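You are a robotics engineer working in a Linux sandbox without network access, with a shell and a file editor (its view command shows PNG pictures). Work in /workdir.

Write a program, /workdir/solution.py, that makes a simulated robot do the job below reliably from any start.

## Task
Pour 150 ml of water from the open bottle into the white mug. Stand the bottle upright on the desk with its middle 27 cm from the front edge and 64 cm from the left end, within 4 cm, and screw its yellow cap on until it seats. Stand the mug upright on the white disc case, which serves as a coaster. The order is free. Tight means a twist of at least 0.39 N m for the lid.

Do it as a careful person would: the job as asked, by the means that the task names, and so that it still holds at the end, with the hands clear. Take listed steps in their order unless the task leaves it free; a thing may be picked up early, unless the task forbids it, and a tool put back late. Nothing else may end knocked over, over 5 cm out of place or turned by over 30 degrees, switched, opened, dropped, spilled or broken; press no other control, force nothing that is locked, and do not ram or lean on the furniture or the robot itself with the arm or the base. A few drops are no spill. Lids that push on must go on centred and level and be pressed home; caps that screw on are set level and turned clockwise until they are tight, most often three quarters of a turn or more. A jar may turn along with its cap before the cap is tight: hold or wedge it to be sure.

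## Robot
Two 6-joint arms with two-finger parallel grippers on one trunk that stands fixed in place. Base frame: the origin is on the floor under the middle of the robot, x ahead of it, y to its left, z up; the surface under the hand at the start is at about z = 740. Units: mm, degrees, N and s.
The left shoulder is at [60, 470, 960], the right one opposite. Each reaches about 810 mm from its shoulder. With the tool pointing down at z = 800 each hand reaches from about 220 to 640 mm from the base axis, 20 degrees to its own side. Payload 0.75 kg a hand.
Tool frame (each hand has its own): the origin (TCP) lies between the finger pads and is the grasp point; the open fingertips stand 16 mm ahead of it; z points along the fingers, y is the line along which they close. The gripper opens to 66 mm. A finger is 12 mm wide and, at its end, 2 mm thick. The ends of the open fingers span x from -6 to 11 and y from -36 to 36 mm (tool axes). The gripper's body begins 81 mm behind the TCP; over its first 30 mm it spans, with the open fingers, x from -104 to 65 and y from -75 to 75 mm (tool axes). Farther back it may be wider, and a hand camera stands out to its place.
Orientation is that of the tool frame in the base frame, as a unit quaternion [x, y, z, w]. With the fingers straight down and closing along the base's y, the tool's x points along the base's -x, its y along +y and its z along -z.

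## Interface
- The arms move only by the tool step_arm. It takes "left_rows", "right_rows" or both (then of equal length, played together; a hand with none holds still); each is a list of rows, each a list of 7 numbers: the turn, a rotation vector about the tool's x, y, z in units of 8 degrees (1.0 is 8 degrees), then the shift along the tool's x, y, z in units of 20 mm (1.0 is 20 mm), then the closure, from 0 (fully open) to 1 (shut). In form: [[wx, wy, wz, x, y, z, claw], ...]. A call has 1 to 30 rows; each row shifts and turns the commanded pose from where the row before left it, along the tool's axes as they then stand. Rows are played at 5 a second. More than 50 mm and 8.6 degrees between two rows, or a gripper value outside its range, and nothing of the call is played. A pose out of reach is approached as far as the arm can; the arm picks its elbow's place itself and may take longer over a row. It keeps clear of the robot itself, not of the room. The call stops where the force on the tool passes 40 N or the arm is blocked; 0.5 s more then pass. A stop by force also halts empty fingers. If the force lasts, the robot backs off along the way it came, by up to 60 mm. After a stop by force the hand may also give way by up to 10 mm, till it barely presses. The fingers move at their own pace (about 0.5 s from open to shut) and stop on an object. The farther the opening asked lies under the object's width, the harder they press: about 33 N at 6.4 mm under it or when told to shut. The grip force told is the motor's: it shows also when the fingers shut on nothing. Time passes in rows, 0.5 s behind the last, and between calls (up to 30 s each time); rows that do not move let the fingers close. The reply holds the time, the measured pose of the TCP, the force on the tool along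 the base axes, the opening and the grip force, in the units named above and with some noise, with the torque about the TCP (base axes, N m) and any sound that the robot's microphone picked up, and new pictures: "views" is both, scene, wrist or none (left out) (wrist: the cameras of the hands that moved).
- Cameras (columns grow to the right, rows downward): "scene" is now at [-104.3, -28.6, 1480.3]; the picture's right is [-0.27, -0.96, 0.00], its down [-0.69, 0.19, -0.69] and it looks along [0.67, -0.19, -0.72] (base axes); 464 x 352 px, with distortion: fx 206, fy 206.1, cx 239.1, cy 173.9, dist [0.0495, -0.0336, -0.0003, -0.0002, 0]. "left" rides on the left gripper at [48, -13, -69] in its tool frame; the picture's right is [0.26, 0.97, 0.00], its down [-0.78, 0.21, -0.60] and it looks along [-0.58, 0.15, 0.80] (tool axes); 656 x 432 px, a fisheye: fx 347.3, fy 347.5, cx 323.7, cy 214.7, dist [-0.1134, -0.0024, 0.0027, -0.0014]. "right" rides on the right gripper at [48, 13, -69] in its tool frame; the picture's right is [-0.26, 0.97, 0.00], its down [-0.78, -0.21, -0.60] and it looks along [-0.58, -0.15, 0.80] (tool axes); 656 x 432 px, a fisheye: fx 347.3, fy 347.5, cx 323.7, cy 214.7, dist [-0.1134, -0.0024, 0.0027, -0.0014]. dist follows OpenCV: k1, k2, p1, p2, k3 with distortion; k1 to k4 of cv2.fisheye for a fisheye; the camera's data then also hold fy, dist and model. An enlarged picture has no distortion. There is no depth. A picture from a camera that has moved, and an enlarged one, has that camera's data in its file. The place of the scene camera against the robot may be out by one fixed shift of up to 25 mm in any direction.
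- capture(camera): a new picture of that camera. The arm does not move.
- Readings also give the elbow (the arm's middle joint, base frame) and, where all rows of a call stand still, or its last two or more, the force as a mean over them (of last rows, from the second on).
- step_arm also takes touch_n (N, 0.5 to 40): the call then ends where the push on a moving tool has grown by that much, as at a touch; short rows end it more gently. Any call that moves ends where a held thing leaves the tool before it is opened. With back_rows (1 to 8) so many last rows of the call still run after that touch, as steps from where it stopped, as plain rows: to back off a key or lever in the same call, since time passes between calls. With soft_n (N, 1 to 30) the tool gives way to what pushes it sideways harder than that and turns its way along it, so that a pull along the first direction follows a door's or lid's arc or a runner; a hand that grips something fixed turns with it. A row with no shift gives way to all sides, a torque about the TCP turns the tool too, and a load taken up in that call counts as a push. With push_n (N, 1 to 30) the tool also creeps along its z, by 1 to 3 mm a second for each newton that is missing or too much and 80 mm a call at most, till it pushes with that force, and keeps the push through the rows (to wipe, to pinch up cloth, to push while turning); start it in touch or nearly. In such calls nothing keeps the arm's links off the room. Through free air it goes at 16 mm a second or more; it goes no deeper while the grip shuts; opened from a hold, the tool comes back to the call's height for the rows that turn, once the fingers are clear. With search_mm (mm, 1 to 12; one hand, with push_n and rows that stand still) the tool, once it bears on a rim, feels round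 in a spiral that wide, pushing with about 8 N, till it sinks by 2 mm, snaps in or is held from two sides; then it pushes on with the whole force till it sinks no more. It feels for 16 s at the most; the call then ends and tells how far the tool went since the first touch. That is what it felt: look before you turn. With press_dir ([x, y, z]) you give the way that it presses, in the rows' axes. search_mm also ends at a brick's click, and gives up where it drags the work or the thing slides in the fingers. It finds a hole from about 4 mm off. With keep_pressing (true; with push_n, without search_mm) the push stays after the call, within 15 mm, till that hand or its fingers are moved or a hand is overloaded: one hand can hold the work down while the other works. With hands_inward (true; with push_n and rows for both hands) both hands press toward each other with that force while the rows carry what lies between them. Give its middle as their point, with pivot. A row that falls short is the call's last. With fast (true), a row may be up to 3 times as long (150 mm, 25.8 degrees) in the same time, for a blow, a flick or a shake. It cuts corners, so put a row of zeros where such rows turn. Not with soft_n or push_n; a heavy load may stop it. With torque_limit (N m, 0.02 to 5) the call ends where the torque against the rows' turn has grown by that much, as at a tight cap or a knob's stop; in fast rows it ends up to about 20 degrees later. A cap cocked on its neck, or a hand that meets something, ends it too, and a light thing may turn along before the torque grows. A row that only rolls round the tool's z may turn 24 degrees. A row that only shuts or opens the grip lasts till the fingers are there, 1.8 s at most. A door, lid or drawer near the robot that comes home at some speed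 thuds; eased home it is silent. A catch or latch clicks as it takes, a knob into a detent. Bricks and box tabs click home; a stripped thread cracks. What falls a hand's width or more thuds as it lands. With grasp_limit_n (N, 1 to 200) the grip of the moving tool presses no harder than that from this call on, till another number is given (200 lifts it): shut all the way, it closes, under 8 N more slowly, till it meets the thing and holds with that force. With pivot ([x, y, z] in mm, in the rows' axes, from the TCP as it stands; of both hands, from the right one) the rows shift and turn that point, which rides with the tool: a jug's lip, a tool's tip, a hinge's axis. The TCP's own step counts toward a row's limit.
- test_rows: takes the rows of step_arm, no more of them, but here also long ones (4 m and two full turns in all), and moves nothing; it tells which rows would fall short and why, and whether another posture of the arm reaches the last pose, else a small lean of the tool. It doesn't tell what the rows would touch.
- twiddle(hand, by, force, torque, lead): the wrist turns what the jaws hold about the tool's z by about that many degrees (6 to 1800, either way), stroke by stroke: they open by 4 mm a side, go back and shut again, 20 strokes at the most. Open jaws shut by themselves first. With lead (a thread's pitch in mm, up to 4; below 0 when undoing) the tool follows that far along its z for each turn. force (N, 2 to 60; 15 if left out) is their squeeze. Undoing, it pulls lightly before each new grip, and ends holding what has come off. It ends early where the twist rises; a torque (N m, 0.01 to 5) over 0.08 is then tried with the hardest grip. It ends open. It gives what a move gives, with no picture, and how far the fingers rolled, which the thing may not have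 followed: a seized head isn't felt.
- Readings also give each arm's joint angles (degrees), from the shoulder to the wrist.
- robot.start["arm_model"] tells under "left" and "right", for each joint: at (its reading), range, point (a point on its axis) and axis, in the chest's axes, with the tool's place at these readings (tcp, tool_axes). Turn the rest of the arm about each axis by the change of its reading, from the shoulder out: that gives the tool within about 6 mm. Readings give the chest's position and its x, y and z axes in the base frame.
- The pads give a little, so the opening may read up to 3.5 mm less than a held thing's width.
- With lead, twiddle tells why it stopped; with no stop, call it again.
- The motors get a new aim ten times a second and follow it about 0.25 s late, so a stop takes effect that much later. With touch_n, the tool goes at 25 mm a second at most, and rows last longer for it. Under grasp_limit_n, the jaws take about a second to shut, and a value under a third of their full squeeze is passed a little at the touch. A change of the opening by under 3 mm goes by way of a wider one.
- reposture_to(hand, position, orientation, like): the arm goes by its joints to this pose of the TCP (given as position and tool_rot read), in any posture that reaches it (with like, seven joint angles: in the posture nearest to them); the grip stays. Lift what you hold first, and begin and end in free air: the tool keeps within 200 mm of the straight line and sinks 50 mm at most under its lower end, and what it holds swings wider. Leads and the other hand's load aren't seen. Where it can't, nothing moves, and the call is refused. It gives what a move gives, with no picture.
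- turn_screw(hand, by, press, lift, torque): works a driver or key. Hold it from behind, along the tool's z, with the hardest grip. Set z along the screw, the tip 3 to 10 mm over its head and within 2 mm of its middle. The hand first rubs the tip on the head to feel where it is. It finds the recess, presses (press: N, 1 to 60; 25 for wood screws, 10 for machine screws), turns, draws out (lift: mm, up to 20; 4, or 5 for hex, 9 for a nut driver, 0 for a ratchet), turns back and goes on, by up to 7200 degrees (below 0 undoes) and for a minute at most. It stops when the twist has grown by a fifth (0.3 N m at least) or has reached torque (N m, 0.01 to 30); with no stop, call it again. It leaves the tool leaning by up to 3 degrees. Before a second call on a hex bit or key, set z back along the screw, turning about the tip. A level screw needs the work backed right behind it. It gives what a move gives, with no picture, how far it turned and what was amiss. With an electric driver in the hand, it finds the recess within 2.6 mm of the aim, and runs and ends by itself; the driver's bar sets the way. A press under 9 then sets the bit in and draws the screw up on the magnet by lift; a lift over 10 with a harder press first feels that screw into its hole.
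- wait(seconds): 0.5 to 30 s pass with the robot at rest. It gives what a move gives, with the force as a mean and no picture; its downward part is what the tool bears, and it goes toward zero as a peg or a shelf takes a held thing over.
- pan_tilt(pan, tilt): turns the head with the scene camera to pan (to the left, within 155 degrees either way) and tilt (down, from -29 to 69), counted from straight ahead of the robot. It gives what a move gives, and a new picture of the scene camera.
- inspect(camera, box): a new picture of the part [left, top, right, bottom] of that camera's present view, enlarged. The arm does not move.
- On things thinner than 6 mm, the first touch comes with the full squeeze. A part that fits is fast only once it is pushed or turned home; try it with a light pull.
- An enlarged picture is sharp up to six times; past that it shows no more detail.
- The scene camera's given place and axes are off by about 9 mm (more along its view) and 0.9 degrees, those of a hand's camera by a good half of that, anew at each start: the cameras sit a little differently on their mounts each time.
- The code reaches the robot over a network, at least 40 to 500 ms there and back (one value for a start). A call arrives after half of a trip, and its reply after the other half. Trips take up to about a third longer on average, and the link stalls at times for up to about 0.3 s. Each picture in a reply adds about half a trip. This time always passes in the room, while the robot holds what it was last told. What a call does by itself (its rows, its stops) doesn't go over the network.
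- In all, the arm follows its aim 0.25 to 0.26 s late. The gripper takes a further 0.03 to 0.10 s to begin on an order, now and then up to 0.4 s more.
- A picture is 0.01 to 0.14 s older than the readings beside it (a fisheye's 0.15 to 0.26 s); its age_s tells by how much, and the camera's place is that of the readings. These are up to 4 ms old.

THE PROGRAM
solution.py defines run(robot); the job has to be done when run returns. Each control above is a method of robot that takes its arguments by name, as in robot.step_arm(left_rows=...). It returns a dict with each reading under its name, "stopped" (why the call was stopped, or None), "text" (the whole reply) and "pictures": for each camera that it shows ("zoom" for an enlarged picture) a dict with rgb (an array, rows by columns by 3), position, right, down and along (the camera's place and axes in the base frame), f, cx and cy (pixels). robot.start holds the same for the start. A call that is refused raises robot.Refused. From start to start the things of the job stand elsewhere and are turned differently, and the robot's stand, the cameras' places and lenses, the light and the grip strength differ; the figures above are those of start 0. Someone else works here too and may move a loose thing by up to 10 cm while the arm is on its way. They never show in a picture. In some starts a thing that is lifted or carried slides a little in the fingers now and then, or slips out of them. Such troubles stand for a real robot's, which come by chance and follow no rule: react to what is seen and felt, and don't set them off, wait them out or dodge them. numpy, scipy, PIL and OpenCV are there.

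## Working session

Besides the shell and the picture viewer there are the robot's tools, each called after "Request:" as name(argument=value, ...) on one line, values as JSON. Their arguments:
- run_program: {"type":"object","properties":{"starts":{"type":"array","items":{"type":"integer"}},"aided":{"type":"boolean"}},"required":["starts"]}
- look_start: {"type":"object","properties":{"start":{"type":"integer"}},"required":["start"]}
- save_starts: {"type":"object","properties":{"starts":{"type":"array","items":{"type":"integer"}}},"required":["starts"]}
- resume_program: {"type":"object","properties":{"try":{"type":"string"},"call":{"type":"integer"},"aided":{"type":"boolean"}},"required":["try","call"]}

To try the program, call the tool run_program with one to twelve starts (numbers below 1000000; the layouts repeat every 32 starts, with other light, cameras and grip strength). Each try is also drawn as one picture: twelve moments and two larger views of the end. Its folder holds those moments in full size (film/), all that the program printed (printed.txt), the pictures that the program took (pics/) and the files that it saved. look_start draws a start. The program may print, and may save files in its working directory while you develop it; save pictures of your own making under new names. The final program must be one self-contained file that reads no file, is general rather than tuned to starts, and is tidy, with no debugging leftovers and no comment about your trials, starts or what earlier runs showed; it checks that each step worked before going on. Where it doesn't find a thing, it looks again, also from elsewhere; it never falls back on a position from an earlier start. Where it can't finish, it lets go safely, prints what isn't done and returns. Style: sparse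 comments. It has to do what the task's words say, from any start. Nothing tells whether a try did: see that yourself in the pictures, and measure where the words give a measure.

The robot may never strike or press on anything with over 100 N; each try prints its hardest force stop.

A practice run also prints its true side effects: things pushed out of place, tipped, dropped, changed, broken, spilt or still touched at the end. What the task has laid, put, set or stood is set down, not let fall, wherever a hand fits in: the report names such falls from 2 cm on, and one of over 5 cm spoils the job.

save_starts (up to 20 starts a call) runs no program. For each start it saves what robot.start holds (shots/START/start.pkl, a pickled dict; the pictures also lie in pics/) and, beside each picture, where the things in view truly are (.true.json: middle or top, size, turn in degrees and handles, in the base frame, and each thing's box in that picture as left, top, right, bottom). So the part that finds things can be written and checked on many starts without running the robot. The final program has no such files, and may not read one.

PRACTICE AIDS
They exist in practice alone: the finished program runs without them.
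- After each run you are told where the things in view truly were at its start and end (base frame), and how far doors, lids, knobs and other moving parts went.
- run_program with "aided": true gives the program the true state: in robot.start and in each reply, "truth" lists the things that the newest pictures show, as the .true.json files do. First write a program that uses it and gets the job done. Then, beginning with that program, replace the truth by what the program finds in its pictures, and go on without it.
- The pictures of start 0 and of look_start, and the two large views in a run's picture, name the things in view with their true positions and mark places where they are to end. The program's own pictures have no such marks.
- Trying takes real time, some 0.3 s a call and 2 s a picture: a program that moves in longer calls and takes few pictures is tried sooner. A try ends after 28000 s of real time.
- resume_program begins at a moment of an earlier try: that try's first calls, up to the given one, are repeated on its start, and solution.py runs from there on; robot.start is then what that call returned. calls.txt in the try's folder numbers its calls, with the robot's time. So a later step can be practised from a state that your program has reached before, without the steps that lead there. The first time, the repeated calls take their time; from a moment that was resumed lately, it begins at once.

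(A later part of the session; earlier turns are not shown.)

```bash
cd /workdir && cat per.py dbg.py
```

```text
# posts: upright cylinders (x, top, radius) that the hands keep clear of
Kind = namedtuple("Kind", "name shapes low high radius grain least sure posts")
BOTTLE = Kind("bottle", (label_shape, bottle_shape), 60, 205, 35, 2.0, 0.3, 0.42, ((0, 150, 33), (0, 185, 26), (0, 220, 17)))
MUG = Kind("mug", (rim_shape, mug_shape), 0, 95, 45, 2.0, 0.4, 0.55, ((0, 95, 40), (50, 84, 9), (66, 80, 12)))
COASTER = Kind("disc case", (case_shape,), 0, 10, 95, 2.0, 0.42, 0.56, ())
CAP = Kind("cap", (cap_shape,), 0, 13, 22, 1.5, 0.48, 0.6, ((0, 13, 16),))
NECK = Kind("bottle's neck", (collar_shape,), 198, 202, 22, 0.8, 0.35, 0.5, ())
TOP = Kind("cap on the bottle", (crown_shape,), 198, 218, 22, 1.5, 0.4, 0.6, ())


def best(view, shape, pose, shifts, step):
    score = search(view, shape, pose, shifts, step)
    return Pose(pose.p + shifts[score.argmax()], pose.R, score.max())


def find_edge(view, mid, inward, half):
    run = half * np.cross(UP, inward)
    shape = lambda eye: line(-run, run, inward, LIGHT, 60)
    shifts = grid((130, 2)) * inward
    found = max((best(view, shape, Pose(mid, turn(UP, a)), shifts, 3) for a in range(-12, 13)), key=lambda f: f.score)
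    return fit([view], shape, found, (5, 5, 0, 0, 0, 1), (4, 3))


def case_guesses(view, middle, span):
    light = view.blurred(0.5)[..., LIGHT]
    lines = np.clip(cv2.morphologyEx(light, cv2.MORPH_BLACKHAT, np.ones((5, 5))) / 0.25, 0, 1)
    dark = np.float32(light < np.percentile(light, 75) - 0.45)
    maps = cv2.GaussianBlur(np.dstack([lines, dark]), (0, 0), 0.8)
    steps = np.arange(-span - 90, span + 90, 2.0)
    cells = np.stack(np.broadcast_arrays(steps[:, None], steps, CASE[2]), -1)
    a, b = (CASE[:2] / 4).round().astype(int) * 2
    border = np.zeros((a + 9, b + 9), np.float32)
    border[:], border[3:-3, 3:-3], border[6:-6, 6:-6], border[9:-9, 9:-9] = -0.5, 1, -0.5, 0
    found = []
    for yaw in range(-90, 90, 3):
        frame = Pose(middle, turn(UP, yaw))
        top = sample(maps, view.pixel(frame(cells)))
        score = cv2.filter2D(top[..., 0], -1, border) / (6 * (a + b)) - 0.5 * cv2.blur(top[..., 1], (b, a))
        score[apart(cells, 0) > span] = -1
        for _ in range(3):
            cell = cells.reshape(-1, 3)[score.argmax()]
            found.append(Pose(frame(cell - CASE[2] * UP), frame.R, score.max()))
            score[apart(cells, cell) < 20] = -1
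    return distinct(found, 5)


def distinct(found, n):
    kept = []
    for pose in sorted(found, key=lambda f: -f.score):
        if len(kept) < n and all(apart(pose.p, k.p) > 15 for k in kept):
            kept.append(pose)
    return kept


def guesses(view, kind, middle, span):
    if kind is COASTER:
        return case_guesses(view, middle, span)
    shifts = grid((span, 2.5), (span, 2.5), (0, 1))
    score = search(view, kind.shapes[-1] if kind is BOTTLE else kind.shapes[0], Pose(middle), shifts, 2.5)
    return distinct([Pose(middle + shifts[i], score=score[i]) for i in np.argsort(score)[-200:]], 3)


def handle_scores(view, mug, yaws):
    a = np.radians(np.linspace(-55, 80, 16))
    middle, run = np.c_[44 + 27 * np.cos(a), 0 * a, 51 + 27 * np.sin(a)], np.c_[-np.sin(a), 0 * a, np.cos(a)]
    img = view.blurred(max(0.9 * view.scale(mug.p), 0.7))
    read = lambda P: sample(img, view.pixel(mug(P)))[..., [LIGHT, ANY]]
    eye = mug.local(view.p)
    glaze = np.median(read(arc(MUG_R - 1.5, MUG_H, 0, 180, (1, 0), 0)[:, :3]), axis=0)
    scores = []
    for yaw in yaws:
        C, T = middle @ turn(UP, yaw).T, run @ turn(UP, yaw).T
        n = unit(np.cross(T, C - eye))
        path = C[:, None] + np.arange(2, 90, 3)[:, None] * unit(eye - C)[:, None]
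        open_view = ~((np.hypot(path[..., 0], path[..., 1]) < MUG_R + 3) & (path[..., 2] < MUG_H + 3)).any(1)
        step = [np.abs(read(C + s * 7.5 * n) - read(C + s * 3.5 * n)) @ [1, 2] for s in (1, -1)]
        rough = np.abs(read(C + 3 * T) - read(C - 3 * T)) @ [1, 2]
        alike = np.exp(-(((read(C) - glaze) / [0.5, 0.06]) ** 2).sum(1))
        evidence = np.clip((np.sqrt(step[0] * step[1]) - rough) / 0.1, -0.3, 1) * alike
        scores.append((evidence * open_view).sum() / len(a) + 0.15 * (1 - open_view.mean()))
    return np.array(scores)


def waterline(view, mug):
    eye = mug.local(view.p)
    heights = np.arange(4, MUG_H - 8, 0.5)
    wall = arc(MUG_R - MUG_WALL, 0, np.arctan2(-eye[1], -eye[0]), 55, (1, 0), 0, 56)[:, :3] + heights[:, None, None] * UP
    gate = wall + (eye - wall) * (MUG_H - wall[..., 2:]) / (eye[2] - wall[..., 2:])
    c = sample(view.blurred(0.8), view.pixel(mug(wall)))
    seen = np.hypot(gate[..., 0], gate[..., 1]) < MUG_R - MUG_WALL - 1.5
    step = c[:-5] - c[5:]
    vote = np.minimum(np.clip(step[..., ANY] / 0.04, -1, 1), np.clip(-step[..., LIGHT] / 0.06, -1, 1)) * seen[:-5]
    score = vote.sum(1) / np.maximum(seen[:-5].sum(1), 20)
    near = np.abs(np.arange(len(score)) - score.argmax()) <= 4
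    weight = np.maximum(score - 0.5 * score.max(), 1e-9) * near
    return (heights[:-5] + 1.25) @ weight / weight.sum(), score.max()


import json, pickle
np.set_printoptions(precision=1, suppress=True, linewidth=250)
_n = [0]
def log(*a):
    with open('log.txt', 'a') as f:
        print(*[round(x, 2) if isinstance(x, float) else x for x in a], file=f)
def keep(view, arm=None):
    _n[0] += 1
    view.n = _n[0]
    with open('v%03d.pkl' % _n[0], 'wb') as f:
        pickle.dump(dict(png=cv2.imencode('.png', view.rgb)[1], p=view.p, R=view.R, K=view.K, model=view.model, dist=view.dist, side=arm and arm.side, tool=arm and (arm.pose.p, arm.pose.R, arm.width)), f)
    log('  view', _n[0], arm and arm.side)
def true(r):
    return {t['name']: np.array(t['centre']) for t in r['truth'] if 'centre' in t}
import os
class Tape:
    def __init__(s, robot, src=None, upto=0):
        s.robot, s.src, s.upto, s.n = robot, src and '/workdir/runs/' + src, upto, 0
        s.Refused = robot.Refused if robot else KeyError
        os.makedirs('tape', exist_ok=True)
        s.start = s.io('start', lambda: robot.start)
    def io(s, name, f):
        code = lambda r, g: {**r, 'pictures': {k: {**p, 'rgb': g(p['rgb'])} for k, p in (r.get('pictures') or {}).items()}}
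        if s.src and s.n <= s.upto:
            was, r = pickle.load(open(f'{s.src}/tape/{s.n:03d}.pkl', 'rb'))
            assert was == name, (s.n, was, name)
            out = code(r, lambda b: cv2.imdecode(b, 1))
        else:
            out = f(); r = code(out, lambda a: cv2.imencode('.png', a)[1])
        pickle.dump((name, r), open(f'tape/{s.n:03d}.pkl', 'wb'))
        Tape.n = s.n; s.n += 1
        return out
    def __getattr__(s, name):
        return lambda **k: s.io(name, lambda: getattr(s.robot, name)(**k))
def tru(r, *names):
    for t in r.get('truth', []):
        if any(n in t['name'] for n in names): log('   TRUE', *t.values())
def said(r):
    skip=('time_s','left_','right_','chest','head pan','left joints allow','right joints allow')
    return ' | '.join(l for l in r['text'].split('\n') if l.strip() and not l.startswith(skip))
def log_move(a):
    r=a.reply
    log(a.side, '#%d'%getattr(Tape,'n',0), 't', r['time_s'], 'goal', a.goal.p, 'err', a.pose.p - a.goal.p, rotvec(a.pose.R @ a.goal.R.T), 'F', np.array(r[a.side+'_ft_force']).round(), 'q', np.array(r[a.side+'_joint angles'])[[0,1,3,4,5,6]].round(), 'w', a.width, said(r))
def log_true(robot,*names):
    if 'truth' in robot.start: tru(robot.capture(camera='scene'),*names)
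TAPE=()
```

```bash
cd /workdir && cat arm.py
```

```text
def enlarge(robot, camera, view, points, margin):
    points = np.asarray(points, float).reshape(-1, 3)
    uv = view.pixel((points[:, None] + margin * np.vstack([np.eye(3), -np.eye(3)])).reshape(-1, 3))
    size = np.array(view.rgb.shape[1::-1], float)
    half = np.clip(np.ptp(uv, axis=0), size / 6, size) / 2
    mid = np.clip((uv.min(0) + uv.max(0)) / 2, half, size - half)
    return View(robot.inspect(camera=camera, box=[float(x) for x in (*(mid - half), *(mid + half))])["pictures"]["zoom"])


class Head:
    def __init__(self, robot):
        self.robot = robot
        self.view = None

    def face(self, pan=0, tilt=48):
        self.view = View(self.robot.pan_tilt(pan=pan, tilt=tilt)["pictures"]["scene"])

    def look(self, points, margin):
        view = enlarge(self.robot, "scene", self.view, points, margin)
        keep(view)
        return view


DESK_Z, SAFE_Z = 740.0, 1055.0
STAND_FRONT, STAND_TOP = 170.0, 835.0
# balls (x, y, z, radius) that enclose the open hand, in tool axes
HAND = np.array([[2, 35, 8, 8], [2, -35, 8, 8], [0, 45, -30, 18], [0, -45, -30, 18], [0, 55, -75, 25], [0, -55, -75, 25],
                 [0, 55, -105, 25], [0, -55, -105, 25], [45, 0, -85, 25], [-80, 0, -100, 28], [-40, 0, -110, 35],
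                 [0, 0, -120, 50], [0, 0, -160, 45], [0, 0, -200, 50]], float)


class Arm:
    def __init__(self, robot, side):
        self.robot, self.side = robot, side
        self.outward = 1 if side == "left" else -1
        model = robot.start["arm_model"][side]
        joints = np.array([model["point"][i] for i in (1, 3, 5)] + [model["tcp"]]) + robot.start["chest position"]
        self.shoulder, self.links = joints[0], np.linalg.norm(np.diff(joints, axis=0), axis=1)
        self.take(robot.start)
        self.aim = self.goal = self.pose
        self.claw, self.opening = 0.0, 66
        self.lens = robot.start["pictures"][side]
        view = View(self.lens)
        self.told = self.mount = self.pose.inverse() * Pose(view.p, view.R)
        self.bias = np.zeros(3)
        self.parked = None
        self.way_back = None

    def take(self, reply):
        s = self.side
        self.reply = reply
        self.pose = Pose(reply[s + "_position"], Rot.from_quat(reply[s + "_tool_rot"]).as_matrix())
        self.roll = reply[s + "_joint angles"][-1]
        self.width = reply[s + "_width"]
        self.twist = np.array(reply[s + "_ft_torque"]) @ self.pose.up
        return reply

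    def radial(self, p):
        return bearing(p - self.shoulder)

    def wrist(self, pose):
        return pose.p - self.links[2] * pose.up - self.shoulder

    def ease(self, pose):
        """Degrees to spare before the arm is stretched, folded or its wrist singular."""
        wrist = self.wrist(pose)
        fold = np.degrees(np.arccos(min(np.linalg.norm(wrist) / self.links[:2].sum(), 1)))
        slope = np.degrees(np.arctan2(np.hypot(*wrist[:2]), wrist[2]))
        forearm = turn(along(bearing(wrist) + 90), slope + fold) @ UP
        bend = np.degrees(np.arccos(np.clip(forearm @ pose.up, -1, 1)))
        return min(fold - 12, 66 - fold, 78 - slope + fold, (bend - 12) / 2, 120 - bend)

    def room(self, poses, posts=()):
        """The least margin along these poses, in mm or fifths of a degree; below zero they won't do."""
        balls = np.array([pose(HAND[:, :3]) for pose in poses])
        gaps = [np.maximum(balls[..., 0] - STAND_FRONT, balls[..., 2] - STAND_TOP)]
        gaps += [np.maximum(apart(balls, post[:3]) - post[3], balls[..., 2] - post[2]) for post in posts]
        return min((np.array(gaps) - HAND[:, 3]).min() - 8, 5 * min(map(self.ease, poses)), 20)

    def play(self, poses, rest=0, **options):
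        rows, last = [], self.aim
        for pose in poses:
            rows.append([*(rotvec(last.R.T @ pose.R) / 8), *(last.local(pose.p) / 20), self.claw])
            last = pose
        rows = np.array(rows + [[0] * 6 + [self.claw]] * rest).tolist()
        for i in range(0, len(rows), 30):
            reply = self.take(self.robot.step_arm(**{self.side + "_rows": rows[i:i + 30]}, **options))
            stopped = reply["stopped"] or next((key for key in reply if "out of reach" in key), None)
            log_move(self)
            if stopped:
                self.aim = self.goal = self.pose
                raise Missed(f"the {self.side} arm stopped: {stopped}")
        self.aim = last

    def through(self, poses, speed=35, spin=7, rest=0, within=None):
        """Moves by the poses, keeping the lead that the command needs over the soft joints."""
        shift, twist = self.aim.p - self.goal.p, self.aim.R @ self.goal.R.T
        steps = [self.aim]
        for pose in poses:
            a, b = steps[-1], Pose(pose.p + shift, twist @ pose.R)
            rows = max(1, np.linalg.norm(b.p - a.p) / speed, np.linalg.norm(rotvec(b.R @ a.R.T)) / spin)
            steps += a.toward(b, int(np.ceil(rows)))
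        self.parked, self.goal = None, poses[-1]
        if self.way_back is not None:
            self.way_back += poses
        self.play(steps[1:], max(rest, 2 if within else 0))
        if within:
            self.trim(within)

    def go(self, pose, **options):
        self.through([pose], **options)

    def trim(self, within):
        for _ in range(6):
            d, w = self.goal.p - self.pose.p, rotvec(self.goal.R @ self.pose.R.T)
            if np.linalg.norm(d * [1, 1, 0.5]) < within and np.linalg.norm(w) < 0.5 + 0.4 * within:
                break
            aim = Pose(self.aim.p + np.clip(d * [0.8, 0.8, 0.6], -8, 8), spun(np.clip(0.6 * w, -2, 2)) @ self.aim.R)
            if np.linalg.norm(aim.p - self.goal.p) > 40:
                break
            self.play([aim], 2)

    def park(self, sideways=False):
        if self.parked is not sideways:
            if sideways:
                heading = -8 * self.outward
                pose = Pose(self.shoulder + 460 * along(heading) + 100 * UP, attitude(heading, 90))
            else:
                pose = Pose(self.shoulder + 340 * along(0) + 140 * UP, attitude(0, 0))
            self.take(self.robot.reposture_to(hand=self.side, position=pose.p.tolist(), like=[0, 20, 0, 100, 0, 0, 0],
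                                              orientation=Rot.from_matrix(pose.R).as_quat().tolist()))
            self.aim = self.goal = pose
            self.parked = sideways
            log_move(self)

    def open(self, opening=None):
        self.opening = opening or self.opening
        self.claw, self.way_back = 1 - self.opening / 66, None
        self.play([], 4)

    def close(self, widths, gently=False):
        self.claw, self.widths = 1.0, widths
        if gently:
            self.play([], 6, grasp_limit_n=8)
        self.play([], 5, grasp_limit_n=200)
        check(self.holds(), f"the {self.side} hand's grip missed")

    def holds(self):
        return self.claw == 1 and self.widths[0] < self.width < self.widths[1]

    def lift(self, height):
        self.way_back = [self.goal.moved(height * UP)]
        self.go(self.goal.moved(height * UP), speed=6, rest=2)
        self.check_load()

    def check_load(self):
        check(self.holds(), f"the {self.side} hand lost what it held")

    def press(self, force, rows, **options):
        self.play([], rows, push_n=force, press_dir=(self.aim.R.T @ -UP).tolist(), **options)
        self.aim = self.goal = self.pose

    def set_down(self):
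        self.press(4, 18)
        self.way_back = None

    def leave(self):
        """Puts back what is still carried, lets go and withdraws upward."""
        if self.parked is not None:
            return
        if self.way_back and self.holds():
            self.through(self.way_back[::-1], speed=10, spin=4, within=5)
            self.set_down()
        self.open()
        sideways = bool(self.goal.up[2] > -0.4)
        top = Pose([*self.goal.p[:2], max(SAFE_Z, self.goal.p[2])],
                   attitude(bearing(self.goal.up), 90) if sideways else self.goal.R)
        while np.linalg.norm(self.wrist(top)) > 585:
            top = top.moved(-10 * along(self.radial(top.p)))
        self.go(self.goal.moved(np.clip(SAFE_Z - self.goal.p[2], 0, 80) * UP), speed=5)
        self.go(top, speed=15)
        self.park(sideways)

    def look(self, points, margin):
        view, eye = View(self.lens), self.pose * self.mount
        view.p, view.R = eye.p, eye.R
        view = enlarge(self.robot, self.side, view, points, margin)
        self.pose = Pose(view.p, view.R) * self.told.inverse()
        eye = self.pose * self.mount
        view.p, view.R = eye.p, eye.R
        keep(view, self)
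        return view

    def see(self, kind, guess, span=0, tilt=6):
        ends = guess([kind.low * UP, kind.high * UP])
        view, g = self.look(ends, kind.radius + span), kind.grain
        if span:
            guess = best(view, kind.shapes[0], guess, sight_grid(view, ends.mean(0), span, g, 0.7 * span, 3 * g), g)
        for shape in kind.shapes:
            guess = fit([view], shape, guess, (30, 30, 30, tilt, tilt, 0), g * np.array([2.5, 2, 1.5, 1, 0.6, 0.4]))
        log('   see', kind.name, guess.p, guess.up[:2] * 57.3, guess.score, 'in tool', self.pose.local(guess(kind.high * UP)))
        check(guess.score > kind.least, f"the {self.side} hand's camera lost sight of the {kind.name}")
        return guess

    def calibrate(self):
        """Finds the camera's true mount from the fingertips, seen against the bare desk."""
        for x, y, heading in ((280, 400, 80), (290, 350, 100), (300, 300, 60)):
            low = Pose([x, y * self.outward, DESK_Z + 100], attitude(-heading * self.outward, 0))
            self.through([Pose([*low.p[:2], SAFE_Z], low.R), low], speed=45, spin=8, rest=5)
            view, shape = self.look(self.pose([[0, 42, 10], [0, -42, 10]]), 14), finger_shape(self.width)
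            found = best(view, shape, self.pose, grid((16, 1.2), (16, 1.2), (16, 2)) @ view.R.T, 1.2)
            found = fit([view], shape, found, (9, 9, 9, 0.5, 0.5, 0.5), (2, 1.5, 1, 0.6, 0.4))
            log('calib', self.side, found.score, (found.inverse() * Pose(view.p, view.R)).p - self.told.p)
            self.go(Pose([*low.p[:2], SAFE_Z], low.R), speed=45)
            if found.score > 0.7:
                self.mount = found.inverse() * Pose(view.p, view.R)
                break
        self.park()
```

```bash
cd /workdir && cat job.py
```

```text
FROM_FRONT, FROM_LEFT = 270.0, 640.0
LEVEL = 4.5 + 150e3 / (np.pi * (MUG_R - MUG_WALL) ** 2)
TIGHT = 0.39
GRIP_Z, CARRY = 100.0, 25.0
BOTTLE_WIDTH, WALL_WIDTH, CAP_WIDTH = (48, 65), (1.5, 14), (22, 35)


def side_hold(bottle, heading, back=0.0, z=GRIP_Z, lean=80):
    plumb = upright(bottle.up)
    R = plumb @ attitude(heading, lean)
    return Pose(bottle.p + plumb @ (z * UP - back * along(heading)) - 2.5 * R[:, 0], R)


def side_way(bottle, heading):
    high = SAFE_Z - DESK_Z
    return [side_hold(bottle, heading, *stage)
            for stage in ((100, high, 90), (95, 120), (60, 170), (0, 170), (0, GRIP_Z), (0, high, 90))]


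def rim_hold(mug, heading, side, lean, depth=20):
    plumb = upright(mug.up)
    run = depth * np.tan(np.radians(lean + 15))
    sag = 35 - np.sqrt(35 ** 2 - (min(run, 55) / 2 + 4) ** 2)
    tip = (MUG_H - depth) * UP + side * (37 - sag / 2) * along(heading + 90) + (min(run, 55) / 2 - 3) * along(heading)
    R = plumb @ attitude(heading, lean)
    return Pose(mug.p + plumb @ tip - R @ [7.5, 0, 16], R)


def top_hold(top, up, heading, above=0.0):
    return Pose(top + (6 + above) * up, upright(up) @ attitude(heading, 0))


def route(start, end, centre, gap=145):
    """Points from start to end that bend round the centre."""
    a, r = bearing(start - centre), np.maximum([apart(start, centre), apart(end, centre)], gap)
    sweep = (bearing(end - centre) - a + 180) % 360 - 180
    bow = [centre + np.interp(t, [0, 1], r) * along(a + t * sweep) for t in np.linspace(0, 1, 6)]
    return [np.array([*p[:2], start[2]]) for p in bow + [end]]


class Hold:
    """How the bottle sits in a hand."""

    def __init__(self, arm, bottle, heading):
        self.arm, self.heading = arm, heading
        self.plumb = turn(UP, -heading) @ upright(bottle.up) @ turn(UP, heading)
        self.inside = arm.pose.inverse() * Pose(bottle.p, turn(UP, heading) @ self.plumb)

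    def tool(self, waist, heading, tilt=0.0):
        R = turn(UP, heading) @ turn([1, 0, 0], tilt) @ self.plumb
        return Pose(waist + self.arm.bias - GRIP_Z * R[:, 2], R) * self.inside.inverse()

    def bottle(self):
        return (self.arm.pose * self.inside).moved(-self.arm.bias)

    def renew(self):
        self.arm.check_load()
        bottle = self.arm.see(BOTTLE, self.arm.pose * self.inside)
        self.inside = self.arm.pose.inverse() * bottle


class Job:
    def __init__(self, robot):
        self.robot, self.head = robot, Head(robot)
        self.arms = self.left, self.right = Arm(robot, "left"), Arm(robot, "right")
        self.desk, self.goal = DESK_Z, None
        self.at = {}
        self.level = 0.0

    # Places are kept as the scene camera sees them; arm.bias carries them over to an arm.

    def settle(self, kind, found, eye):
        def onto(z):
            middle = found((kind.low + kind.high) / 2 * UP)
            return Pose(eye + (middle - eye) * (z + (kind.low + kind.high) / 2 - eye[2]) / (middle[2] - eye[2])
                        - (kind.low + kind.high) / 2 * UP, found.R, found.score)
        raised = onto(self.desk + CASE[2])
        if kind is MUG and COASTER in self.at and apart(raised.p, self.at[COASTER].p) < CASE[0] / 2:
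            return raised
        return onto(self.desk)

    def spot(self, kind, guess, span=0):
        view = self.head.look(guess([kind.low * UP, kind.high * UP]), kind.radius + span + 15)
        if span:
            guess = best(view, kind.shapes[-1], guess, grid((span, 1.5), (span, 1.5), (0, 1)), 1.5)
        found = fit([view], kind.shapes[-1], guess, (30, 30, 30, 0.5, 0.5, 3 * (kind is COASTER)))
        log('   spot', kind.name, found.p, found.score)
        if kind is MUG:
            yaws = np.arange(0, 360, 4)
            found.R = turn(UP, yaws[handle_scores(view, Pose(found.p), yaws).argmax()])
        self.seen_z = found.p[2]
        return self.settle(kind, found, view.p)

    def overview(self, eye, span):
        middle = np.array([470, -50, self.desk])
        return eye.look(middle + grid((span - 40, span - 40), (span, span), (0, 1)), 20), middle

    def scan(self, kind, view, middle, span):
        found = Pose(middle)
        for guess in guesses(view, kind, middle, span):
            found = max(found, self.spot(kind, guess), key=lambda f: f.score)
            if found.score > kind.sure:
                break
        return found

    def find(self, *kinds, needed=True):
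        missing = list(kinds)
        for pan, span in ((0, 260), (-25, 320), (25, 320))[:3 if needed else 1]:
            if pan:
                self.head.face(pan)
            view, middle = self.overview(self.head, span)
            for kind in list(missing):
                found = self.scan(kind, view, middle, span)
                if found.score > kind.least:
                    self.at[kind] = found
                    missing.remove(kind)
            if pan:
                self.head.face()
            if not missing:
                return True
        if needed:
            for kind in missing:
                self.find_by_hand(kind)
        return needed

    def find_by_hand(self, kind):
        for arm in self.arms:
            arm.park()
            arm.go(Pose([300, 190 * arm.outward - 50, SAFE_Z + 40], attitude(-35 * arm.outward, 0)), rest=5)
            view, middle = self.overview(arm, 260)
            fits = [fit([view], kind.shapes[-1], guess, (30, 30, 30, 5, 5, 3 * (kind is COASTER)))
                    for guess in guesses(view, kind, middle + arm.bias, 260)]
            found = max(fits, key=lambda f: f.score)
            arm.park()
            if found.score > kind.least:
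                self.at[kind] = Pose([*(found.p - arm.bias)[:2], self.desk], found.R)
                return
        raise Missed(f"the {kind.name} is nowhere to be seen")

    def recheck(self, *kinds):
        """Stops the step if one of these has been moved; an arm may hide it, so it has to show elsewhere."""
        for kind in kinds:
            found = self.spot(kind, self.at[kind])
            if found.score < kind.sure:
                view, middle = self.overview(self.head, 260)
                found = self.scan(kind, view, self.at[kind].p, 130)
            if found.score > kind.sure and apart(found.p, self.at[kind].p) > 12:
                self.at[kind] = found
                raise Missed(f"the {kind.name} has been moved")

    def posts(self, arm, *kinds):
        return [np.r_[self.at[kind]([x, 0, top]) + arm.bias, r] for kind in kinds for x, top, r in kind.posts]

    def measure_desk(self):
        self.head.face()
        self.find(BOTTLE, MUG)
        heights = []
        for kind in (BOTTLE, MUG):
            self.spot(kind, self.at[kind])
            heights.append(self.seen_z)
        self.desk = np.clip(np.mean(heights), DESK_Z - 35, DESK_Z + 35)
        for arm in self.arms:
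            arm.bias = (DESK_Z - self.desk) * UP
        self.find(BOTTLE, MUG, CAP)
        end, end_gap = self.desk_edge([430, 520], along(-90), 130, ((0, 48), (20, 48)))
        front, front_gap = self.desk_edge([130, -1050], along(0), 220, ((-45, 40), (-55, 42)))
        self.goal = self.at[CAP].p + (FROM_FRONT - front_gap) * front + (FROM_LEFT - end_gap) * end
        log('desk', self.desk, 'goal', self.goal, 'from cap', self.goal - self.at[CAP].p)

    def desk_edge(self, near, inward, half, glances):
        """The edge's inward direction and its distance from the cap, both taken in one pose of the head."""
        middle, run = np.array([*near, self.desk]), half * np.cross(UP, inward)
        for glance in glances:
            self.head.face(*glance)
            cap = self.spot(CAP, self.at[CAP], 40)
            view = self.head.look([middle + a * run + b * inward for a, b in product((1, -1), (130, -130))], 10)
            edge = find_edge(view, middle, inward, half)
            self.head.face()
            if edge.score > 0.5 and cap.score > CAP.least:
                return inward, edge.local(cap.p) @ inward
        raise Missed("an edge of the desk isn't seen")

    def side_heading(self, arm, place, others, stages=slice(None)):
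        bottle, posts = Pose(place + arm.bias), self.posts(arm, *others)
        room, heading = max((arm.room(side_way(bottle, arm.radial(bottle.p) + a)[stages], posts) - abs(a) / 20,
                             arm.radial(bottle.p) + a) for a in range(-50, 51, 10))
        return heading if room > 0 else None

    def take_bottle(self, arm, others=(MUG,)):
        heading = self.side_heading(arm, self.at[BOTTLE].p, others)
        check(heading is not None, f"the {arm.side} hand has no way to the bottle")
        bottle = Pose(self.at[BOTTLE].p + arm.bias)
        high, low = side_way(bottle, heading)[:2]
        arm.park(sideways=True)
        arm.open(66)
        arm.go(high)
        self.recheck(BOTTLE, MUG)
        arm.go(low, speed=25, rest=5)
        bottle = arm.see(BOTTLE, bottle, 40)
        arm.go(side_hold(bottle, heading, 60, 115), speed=10, within=4)
        bottle = arm.see(BOTTLE, bottle, 6)
        # The label fills the open jaws, so they go round the taper and slide down from there.
        arm.through([side_hold(bottle, heading, 60, 170), side_hold(bottle, heading, 0, 170)], speed=8, within=3)
        arm.go(side_hold(bottle, heading, 0, 138), speed=4, within=2)
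        bottle = arm.see(BOTTLE, bottle)
        arm.go(side_hold(bottle, heading), speed=4, within=2)
        arm.close(BOTTLE_WIDTH, gently=True)
        held = arm.see(BOTTLE, bottle)
        found = self.spot(BOTTLE, self.at[BOTTLE], 30)
        arm.bias = held.p - (found if found.score > BOTTLE.least else self.at[BOTTLE]).p
        log('bias', arm.side, arm.bias); log_true(self.robot, 'bottle')
        return Hold(arm, Pose(held.p, bottle.R), heading)

    def carry(self, hold, place, heading=None):
        arm = hold.arm
        if heading is None:
            heading = self.side_heading(arm, place, (MUG,), slice(4, None))
        if arm.way_back is None:
            arm.lift(CARRY)
            hold.renew()
        start = np.array([*hold.bottle().p[:2], self.desk + GRIP_Z + CARRY])
        points = route(start, place, self.at[MUG].p)
        headings = np.linspace(hold.heading, heading, len(points))
        arm.through([hold.tool(p, h) for p, h in zip(points, headings)], speed=12, spin=4, rest=3)
        hold.heading = heading
        hold.renew()
        log_true(self.robot, 'bottle')

    def put_bottle(self, hold, place):
        self.carry(hold, place)
        hold.arm.go(hold.tool(place + (GRIP_Z + 15) * UP, hold.heading), speed=5, within=5)
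        hold.arm.set_down()
        hold.arm.leave()
        log_true(self.robot, 'bottle')

    def free_place(self, gaps, suits=lambda place: True):
        places = self.goal + grid((220, 10), (220, 10), (0, 1))
        places = places[(places[:, 0] < self.goal[0] + 45) & (places[:, 1] > self.goal[1] - 25)]
        for place in places[np.argsort(apart(places, self.goal))]:
            if (all(apart(place, self.at[kind].p) > gap for kind, gap in gaps.items() if kind in self.at)
                    and self.side_heading(self.right, place, (MUG,), slice(4, None)) is not None and suits(place)):
                log('place', place, place - self.goal)
                return place
        raise Missed("there is no free place for the bottle")

    def plan_pinch(self):
        arm = self.left
        mug, seat = Pose(self.at[MUG].p + arm.bias), Pose(self.at[COASTER](CASE[2] * UP) + arm.bias)
        if apart(np.linspace(mug.p, seat.p, 12), self.at[BOTTLE].p + arm.bias).min() < 130:
            return None
        bottle, handle = self.posts(arm, BOTTLE), self.posts(arm, MUG)[1:]
        plans = []
        for lean, side, a, b in product((15, 22, 30, 37, 44, 50, 54, 58), (1, -1), range(-60, 61, 10), (-15, 0, 15)):
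            first, last = arm.radial(mug.p) + a, arm.radial(seat.p) + b
            view = Pose(mug.p - 85 * along(first) + 205 * UP, attitude(first, 5))
            pick, put = rim_hold(mug, first, side, lean), rim_hold(seat, last, side, lean)
            room = arm.room([put, put.moved(70 * UP)], bottle)
            if room > 0:
                room = min(room, arm.room([pick], handle), arm.room([pick.moved(CARRY * UP)] + pick.toward(put, 4), bottle),
                           arm.room([view] + view.toward(pick.moved(50 * UP), 4), bottle))
            plans.append((room - lean / 10 - (abs(a) + abs(b)) / 25, room, view, first, last, side, lean))
        plan = max((p for p in plans if p[1] > 0), key=lambda p: p[0], default=None)
        log('pinch', plan and (plan[1], plan[3:]))
        return plan and plan[2:]

    def mug_seated(self):
        return COASTER in self.at and apart(self.at[MUG].p, self.at[COASTER].p) < 22

    def seat_mug(self):
        if not self.mug_seated():
            self.find(COASTER, needed=False)
        self.find(BOTTLE, MUG)
        if self.mug_seated():
            return
        plan = COASTER in self.at and self.plan_pinch()
        if not plan:
            self.find(CAP, needed=False)
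            place = self.free_place({MUG: 175, COASTER: 175, CAP: 85})
            self.put_bottle(self.take_bottle(self.right), place)
            self.find(COASTER, BOTTLE, MUG)
            plan = self.plan_pinch()
            check(plan, "the left hand has no way to the mug")
        view, first, last, side, lean = plan
        arm, mug = self.left, Pose(self.at[MUG].p + self.left.bias)
        arm.park()
        arm.open(44)
        arm.through([Pose([*view.p[:2], SAFE_Z], view.R)])
        self.recheck(BOTTLE)
        arm.go(view, speed=25, rest=5)
        mug = arm.see(MUG, mug, 45)
        arm.go(rim_hold(mug, first, side, lean).moved(50 * UP), speed=15, spin=5, within=3)
        mug = arm.see(MUG, mug, 10)
        arm.go(rim_hold(mug, first, side, lean), speed=6, within=3)
        arm.close(WALL_WIDTH)
        log_true(self.robot, 'mug')
        self.recheck(MUG, COASTER)
        pick, spin = arm.goal, turn(UP, last - first)
        put = Pose(mug.p + self.at[COASTER](CASE[2] * UP) - self.at[MUG].p + spin @ (pick.p - mug.p), spin @ pick.R)
        height = put.p[2] - pick.p[2] + 20
        arm.lift(height)
        if arm.pose.p[2] < pick.p[2] + 20:
            arm.trim(4)
        log_true(self.robot, 'mug')
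        arm.go(put.moved(20 * UP), speed=10, spin=3, within=4)
        arm.check_load()
        log_true(self.robot, 'mug')
        arm.set_down()
        arm.leave()
        log_true(self.robot, 'mug')
        self.find(MUG)
        self.recheck(COASTER)
        check(self.mug_seated(), "the mug isn't on the middle of the case")

    def workable(self, place, margin):
        above = top_hold(place + self.right.bias + CROWN * UP, UP, self.right.radial(place), 35)
        return self.right.room([above]) > margin and self.side_heading(self.left, place, (MUG,)) is not None

    def station(self):
        return self.free_place({MUG: 160, CAP: 160}, lambda place: self.workable(place, 8))

    def watch_pour(self, hold):
        """Where the bottle's ring is against where it should be, and the water's level in the mug, if it shows."""
        hold.arm.check_load()
        guess, mug = hold.bottle(), self.at[MUG]
        view = self.head.look([guess(LABEL_LOW * UP), guess(MOUTH * UP), mug(MUG_H * UP)], 45)
        bottle = best(view, bottle_shape, guess, grid((36, 1.5), (36, 1.5), (0, 1)), 1.5)
        bottle = fit([view], bottle_shape, bottle, (10, 10, 10, 4, 4, 0), (6, 4, 3, 2, 1.2, 0.8))
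        ring = view.on_level(view.pixel(bottle(RING_LOW * UP)), guess(RING_LOW * UP)[2])
        rim = fit([view], mug_shape, mug, (10, 10, 10, 0.5, 0.5, 0))
        level, score = waterline(view, rim)
        log('watch', bottle.score, 'ring off', ring - guess(RING_LOW * UP), 'free', bottle(RING_LOW * UP) - guess(RING_LOW * UP), 'tilt', float(np.degrees(np.arccos(guess.up[2]))), float(np.degrees(np.arccos(bottle.up[2]))), 'rim', rim.score, rim.p - mug.p, 'level', level, score); log_true(self.robot, 'bottle', 'mug')
        check(rim.score > 0.3 and apart(rim(MUG_H * UP), mug(MUG_H * UP)) < 15, "the mug has been moved")
        check(bottle.score > 0.15, "the bottle isn't seen over the mug")
        return ring - guess(RING_LOW * UP), level if score > 0.35 else None

    def pour(self):
        if self.level > LEVEL - 4:
            return
        self.find(BOTTLE, MUG, CAP)
        station, arm, mug = self.station(), self.right, self.at[MUG].p
        heading = bearing(mug - self.head.view.p) + 40
        hold = self.take_bottle(arm)
        self.carry(hold, mug + 150 * along(heading + 90), heading)
        self.recheck(MUG)
        drift = np.zeros(3)

        def poised(tilt):
            reach = np.interp(tilt, [45, 70], [146, 119])
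            return hold.tool(mug - drift + reach * along(heading + 90) + (MUG_H + 32) * UP, heading, tilt)

        arm.through([poised(tilt) for tilt in (0, 25, 45, 58)], speed=8, spin=3, within=6)
        tilt, last = 58, None
        while tilt < 92:
            seen, level = self.watch_pour(hold)
            if apart(seen, drift) > (3 if tilt < 74 else 8):
                drift = seen
            if level is None:
                step, rest = (6, 2) if tilt < 70 else (2, 5) if tilt < 76 else (1, 12)
                if last is not None:
                    step, rest = 0.3, 5
            elif level > LEVEL - 1.2:
                self.level = level
                break
            else:
                step, rest, last = 0.5 * (last is not None and level - last < 0.8), 4, level
                self.level = level
            tilt += step
            arm.go(poised(tilt), speed=4, spin=1.5, rest=rest, within=5 if step > 2 else None)
        arm.go(poised(70), spin=5, rest=5)
        self.level = self.watch_pour(hold)[1] or self.level
        arm.through([poised(tilt) for tilt in (45, 25, 0)], speed=8, spin=3)
        hold.renew()
        self.put_bottle(hold, station)
        self.gauge()
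        check(self.level > LEVEL - 4, "there is too little water in the mug")

    def gauge(self):
        view = self.head.look([self.at[MUG](MUG_H * UP)], 55)
        level, score = waterline(view, fit([view], mug_shape, self.at[MUG], (10, 10, 10, 0.5, 0.5, 0)))
        log('gauge', level, score)
        if score > 0.35:
            self.level = level

    def take_top(self, kind, thing, heading, span):
        """Closes the right hand on the cap from above."""
        arm = self.right
        for above, within in ((75, 5), (35, 2), (15, 1.5)) if span > 10 else ((25, 2),):
            arm.go(top_hold(thing(kind.high * UP), thing.up, heading, above), speed=15 if above > 50 else 5, within=within)
            thing, span = arm.see(kind, thing, span, 3), 5
        arm.go(top_hold(thing(kind.high * UP), thing.up, heading, 1), speed=3, within=1.5)
        arm.close(CAP_WIDTH)
        return thing

    def hover(self, place, heading):
        self.right.park()
        self.right.open(48)
        self.right.go(Pose([*(place + self.right.bias)[:2], SAFE_Z - 15], attitude(heading, 0)))

    def set_cap(self, hold):
        arm = self.right
        cap = Pose(self.at[CAP].p + arm.bias)
        other = self.left.pose(HAND[:, :3]) - self.left.bias + arm.bias
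        posts = self.posts(arm, BOTTLE, MUG) + list(np.c_[other + np.outer(HAND[:, 3], UP), HAND[:, 3]])
        room, heading = max((arm.room([top_hold(cap(CAP_H * UP), UP, arm.radial(cap.p) + a)], posts) - abs(a) / 20,
                             arm.radial(cap.p) + a) for a in range(-120, 121, 30))
        check(room > -6, "the right hand has no way to the cap")
        self.hover(self.at[CAP].p, heading)
        self.recheck(CAP)
        cap = self.take_top(CAP, cap, heading, 40)
        up = cap.up
        log_true(self.robot, 'lid')
        arm.lift(CARRY)
        inside = arm.pose.local(arm.see(CAP, arm.pose * Pose([0, 0, CAP_H + 7], turn([1, 0, 0], 180)), 6).p)
        neck = Pose(self.at[BOTTLE].p + arm.bias, upright(up))
        R = upright(up) @ attitude(arm.radial(neck.p), 0)

        def over(gap):
            return Pose(neck((MOUTH + gap) * UP) - R @ inside, R)

        arm.through([Pose([*arm.goal.p[:2], over(40).p[2]], arm.goal.R), over(35)], speed=18, within=5)
        for gap, span, within in ((18, 25, 2), (5, 5, 1)):
            arm.check_load()
            neck = arm.see(NECK, neck, span, 1)
            arm.go(over(gap), speed=3, within=within)
            log_true(self.robot, 'lid', 'bottle')
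        neck = arm.see(NECK, neck, 4, 1)
        if apart(arm.pose(inside), neck(MOUTH * UP)) > 1.5:
            arm.go(over(4), speed=3, within=1)
        arm.press(8, 5, search_mm=4)
        sunk = neck(MOUTH * UP)[2] - arm.pose(inside)[2]
        log('sunk', sunk); log_true(self.robot, 'lid', 'bottle')
        check(sunk > 3, "the cap doesn't go onto the neck")
        arm.open()
        return neck

    def screw(self, neck):
        arm, turned = self.right, 0
        for _ in range(4):
            arm.open()
            arm.go(arm.goal.moved(25 * UP), speed=5)
            back = -155 - arm.roll
            arm.through([Pose(arm.goal.p, arm.goal.R @ turn(UP, a)) for a in np.linspace(0, back, 4)[1:]], spin=20)
            neck = self.take_top(TOP, neck, bearing(-arm.goal.R[:, 0]), 8)
            free, twists = None, []
            while arm.roll < 150:
                step = 15 if twists and twists[-1] > free + 0.1 else 25
                arm.go(Pose(arm.goal.p, arm.goal.R @ turn(UP, step)), spin=5)
                arm.check_load()
                turned += step
                twists.append(-arm.twist)
                free = min(twists[0], 0.15)
                log('twist', turned, twists[-1]); log_true(self.robot, 'lid', 'bottle')
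                if len(twists) > 1 and min(twists[-2:]) - free > TIGHT:
                    check(turned > 150, "the cap jams early")
                    return
        raise Missed("the cap doesn't get tight")

    def close_bottle(self):
        self.find(BOTTLE, MUG)
        loose = self.spot(TOP, self.at[BOTTLE]).score < TOP.sure
        if loose:
            self.find(CAP)
        place = self.at[BOTTLE].p
        if not self.workable(place, 0) or loose and apart(place, self.at[CAP].p) < 145:
            station = self.station()
            self.put_bottle(self.take_bottle(self.right), station)
            self.find(BOTTLE)
        hold = self.take_bottle(self.left)
        if loose:
            neck = self.set_cap(hold)
        else:
            heading = self.right.radial(self.at[BOTTLE].p)
            self.hover(self.at[BOTTLE].p, heading)
            neck = self.take_top(TOP, Pose(self.at[BOTTLE].p + self.right.bias), heading, 25)
        self.screw(neck)
        self.right.leave()
        self.left.leave()
        log_true(self.robot, 'lid', 'bottle')

    def stand_bottle(self):
        arm = self.right
        self.find(BOTTLE, MUG)
        start = self.at[BOTTLE].p
        if apart(start, self.goal) < 18:
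            return
        heading = arm.radial(start)
        self.hover(start, heading)
        self.recheck(BOTTLE)
        bottle = self.take_top(TOP, Pose(start + arm.bias), heading, 25)
        grip = arm.goal
        arm.lift(CARRY)
        arm.through([grip.moved(p - start + CARRY * UP) for p in route(start, self.goal, self.at[MUG].p)], speed=10, rest=2)
        arm.go(arm.goal.moved(-10 * UP), speed=4, within=4)
        arm.check_load()
        log_true(self.robot, 'lid', 'bottle')
        arm.set_down()
        arm.leave()
        self.find(BOTTLE)
        check(apart(self.at[BOTTLE].p, self.goal) < 18, "the bottle stands off its place")

    def set_up(self):
        for arm in self.arms:
            arm.calibrate()
        self.measure_desk()

    def let_go(self):
        for arm in (self.right, self.left):
            for _ in range(3):
                try:
                    arm.leave()
                    break
                except (Missed, self.robot.Refused) as trouble:
                    print(f"withdrawing the {arm.side} hand: {trouble}")
                    arm.way_back = None

    def attempt(self, step):
        for _ in range(TRIES):
            try:
                log('=====', step.__name__)
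                step()
                return True
            except (Missed, self.robot.Refused) as trouble:
                print(f"{step.__name__}: {trouble}")
                log('MISSED', trouble); log_true(self.robot, 'lid', 'bottle', 'mug')
                self.let_go()
        return False


TRIES = 2


def run(robot):
    robot = Tape(robot, *TAPE)
    job = Job(robot)
    steps = [(job.set_up, "finding the things"), (job.seat_mug, "standing the mug on the case"),
             (job.pour, "pouring the water"), (job.close_bottle, "screwing the cap on"),
             (job.stand_bottle, "standing the bottle in its place")]
    for i, (step, _) in enumerate(steps):
        if not job.attempt(step):
            print("Not done:", "; ".join(what for _, what in steps[i:]))
            return
    print(f"Done, with about {(job.level - 4.5) * np.pi * (MUG_R - MUG_WALL) ** 2 / 1e3:.0f} ml in the mug.")
```

```bash
cd /workdir && cat lg.py ed.py t7.py t16.py dev.py mk.sh; ls runs | tail -20; ls runs/017_start2 | head -30
```

```text
import sys,re
# lg.py RUN [from] [to] [mode: b brief, m with last move of each group, a all]
L=open('runs/'+sys.argv[1]+'/log.txt').read().split('\n')
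a=sys.argv[2] if len(sys.argv)>2 else ''; n=int(sys.argv[3]) if len(sys.argv)>3 else 999; mode=sys.argv[4] if len(sys.argv)>4 else 'b'
i0=next(i for i,l in enumerate(L) if a in l); out=[]; view=''
ismove=lambda l: l.startswith(('left #','right #'))
goal=lambda l: l.split('goal')[1].split('err')[0] if ismove(l) else None
for i,l in enumerate(L[i0:],i0):
    if l.startswith('  view'): view=l.split()[1]; continue
    if ismove(l):
        if mode=='b' and not l.split(' w ')[1].split(' ',1)[1].strip(): continue
        if mode=='m' and i+1<len(L) and goal(L[i+1])==goal(l): continue
    l=re.sub(r'\[64.0, 64.0, 213.0\]|\[32.0, 32.0, 13.0\]|np.float64|water ','',l); l=re.sub(r'\.0\b','',l); l=re.sub(r'\.([ \]])',r'\1',l); l=re.sub(r' +',' ',l).replace('[ ','[').replace(' ]',']')
    if view and l.startswith((' see',' spot','watch','gauge')): l+=' v'+view
    out.append(l[:230])
print('\n'.join(out[:n]))
def sub(f,a,b):
    s=open(f).read(); assert s.count(a)==1,(f,a,s.count(a)); open(f,'w').write(s.replace(a,b))
from dev import *
import sys
d=sys.argv[1]; cols=int(sys.argv[2]); sc=float(sys.argv[3])
ims=[]
for n in sys.argv[4:]:
    v=kept('runs/'+d,int(n)); im=np.clip(v.rgb*(170/np.percentile(v.rgb,85)),0,255).astype(np.uint8)
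    im=cv2.resize(im,None,fx=sc,fy=sc,interpolation=cv2.INTER_AREA); cv2.putText(im,n,(4,16),0,.5,(255,0,0),1); ims.append(im)
save('pics/m.png',*ims,cols=cols)
import sys,time,pickle,json
exec(''.join(open(f).read() for f in ('lib0.py','vis.py','per.py','dbg.py','arm.py','job.py')))
def log(*a): pass
class R: pass
for s in range(32):
    r=R(); r.start=pickle.load(open(f'shots/{s}/start.pkl','rb'))
    T={}
    for c in ['scene','left','right']:
        for t in json.load(open(f'shots/{s}/pics/000_{c}.true.json'))['things']: T[t['name']]=t
    j=Job(r); C=np.array(T['sealed white disc case']['centre'])-5*UP; off=C-[540,0,740]
    m=T['mug']; z=lambda p: np.array([p[0],p[1],740.])
    j.at={COASTER:Pose(C),MUG:Pose(z(m['centre']-19*along(m['yaw'])),turn(UP,m['yaw'])),BOTTLE:Pose(z(T['water bottle']['centre'])),CAP:Pose(off+[310,-200,740])}
    j.goal=off+[390,-120,740]; t0=time.time()
    f=lambda p: p and (round(p[1]-j.left.radial(j.at[MUG].p)),round(p[2]-j.left.radial(C)),*p[3:])
    h=lambda a,p,*k: (lambda x: x if x is None else round(x-a.radial(p)))(j.side_heading(a,p,(MUG,),*k))
    o=f'{s} off {off[:2]} '
    p=j.plan_pinch()
    if not p:
        pl=j.free_place({MUG:175,COASTER:175,CAP:85}); o+=f'clear h {h(j.right,j.at[BOTTLE].p)} to {(pl-j.goal)[:2]} '; j.at[BOTTLE]=Pose(pl); p=j.plan_pinch()
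    o+=f'pinch {f(p)} '
    if p: j.at[MUG]=Pose(C+10*UP,turn(UP,m['yaw']+p[2]-p[1]))
    st=j.station(); o+=f'take h {h(j.right,j.at[BOTTLE].p)} station {(st-j.goal)[:2]} r {h(j.right,st,slice(4,None))} rfull {h(j.right,st)} l {h(j.left,st)} {time.time()-t0:.1f}s'
    print(o)
import json,glob,os,pickle
exec(open('/workdir/lib0.py').read()+open('/workdir/vis.py').read()+open('/workdir/per.py').read())
from PIL import Image
np.set_printoptions(precision=2,suppress=True,linewidth=200)
def pic(f):
    j=json.load(open(f[:-4]+'.json')); j['rgb']=np.array(Image.open(f).convert('RGB')); return j
def load(f): return View(pic(f))
def pics(d,kind='zoom'): return sorted(glob.glob(f'{d}/pics/*_{kind}.png'))
def truth(d): return {t['name']:t for t in json.load(open(d+'/truth.json'))}
def recs(d): return [json.loads(l) for l in open(d+'/rec.txt')]
def grab(img,uv):
    uv=np.asarray(uv,np.float32)
    return cv2.remap(img,uv[...,0],uv[...,1],cv2.INTER_LINEAR)
def save(f,*ims,cols=None):
    cols=cols or len(ims)
    ims=[np.dstack([i]*3) if i.ndim==2 else i for i in ims]
    h=max(i.shape[0] for i in ims);w=max(i.shape[1] for i in ims)
    M=np.zeros((h*((len(ims)+cols-1)//cols),w*cols,3),np.uint8)
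    for k,i in enumerate(ims): M[h*(k//cols):h*(k//cols)+i.shape[0],w*(k%cols):w*(k%cols)+i.shape[1]]=np.clip(i,0,255)
    Image.fromarray(M).save(f)
def dots(img,uv,c=(255,0,0)):
    for u in np.asarray(uv).reshape(-1,2):
        if np.all(np.abs(u)<5000): cv2.circle(img,tuple(int(round(x*16)) for x in u),8,c,-1,cv2.LINE_AA,4)

def draw(v,shape,pose,im=None,c=(255,0,0)):
    if im is None: im=np.clip(v.rgb*(150/np.percentile(v.rgb,80)),0,255).astype(np.uint8)
    dots(im,outline(v,shape,pose)[1],c); return im
def kept(d,n):
    k=pickle.load(open(f'{d}/v{n:03d}.pkl','rb'))
    v=View(dict(position=k['p'],right=k['R'][:,0],down=k['R'][:,1],along=k['R'][:,2],f=k['K'][0,0],fy=k['K'][1,1],cx=k['K'][0,2],cy=k['K'][1,2],model=k['model'],dist=k['dist'],rgb=cv2.imdecode(k['png'],1)))
    v.side=k['side']
    if k['tool']: v.tool=Pose(*k['tool'][:2]); v.width=k['tool'][2]
    return v
cat lib0.py vis.py per.py dbg.py arm.py $@ > solution.py; python3 -m py_compile solution.py; date
010_start2
011_start2
012_start2
013_start2
014_start2
015_start2
016_start10
016_start14
016_start18
016_start2
016_start22
016_start25
016_start27
016_start29
016_start31
016_start4
016_start5
016_start8
017_start1
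017_start2
calls.txt
film
film.png
log.txt
pics
printed.txt
solution.py
tape
v001.pkl
v002.pkl
v003.pkl
v004.pkl
v005.pkl
v006.pkl
v007.pkl
v008.pkl
v009.pkl
v010.pkl
v011.pkl
v012.pkl
v013.pkl
v014.pkl
v015.pkl
v016.pkl
v017.pkl
v018.pkl
v019.pkl
v020.pkl
v021.pkl
v022.pkl
```

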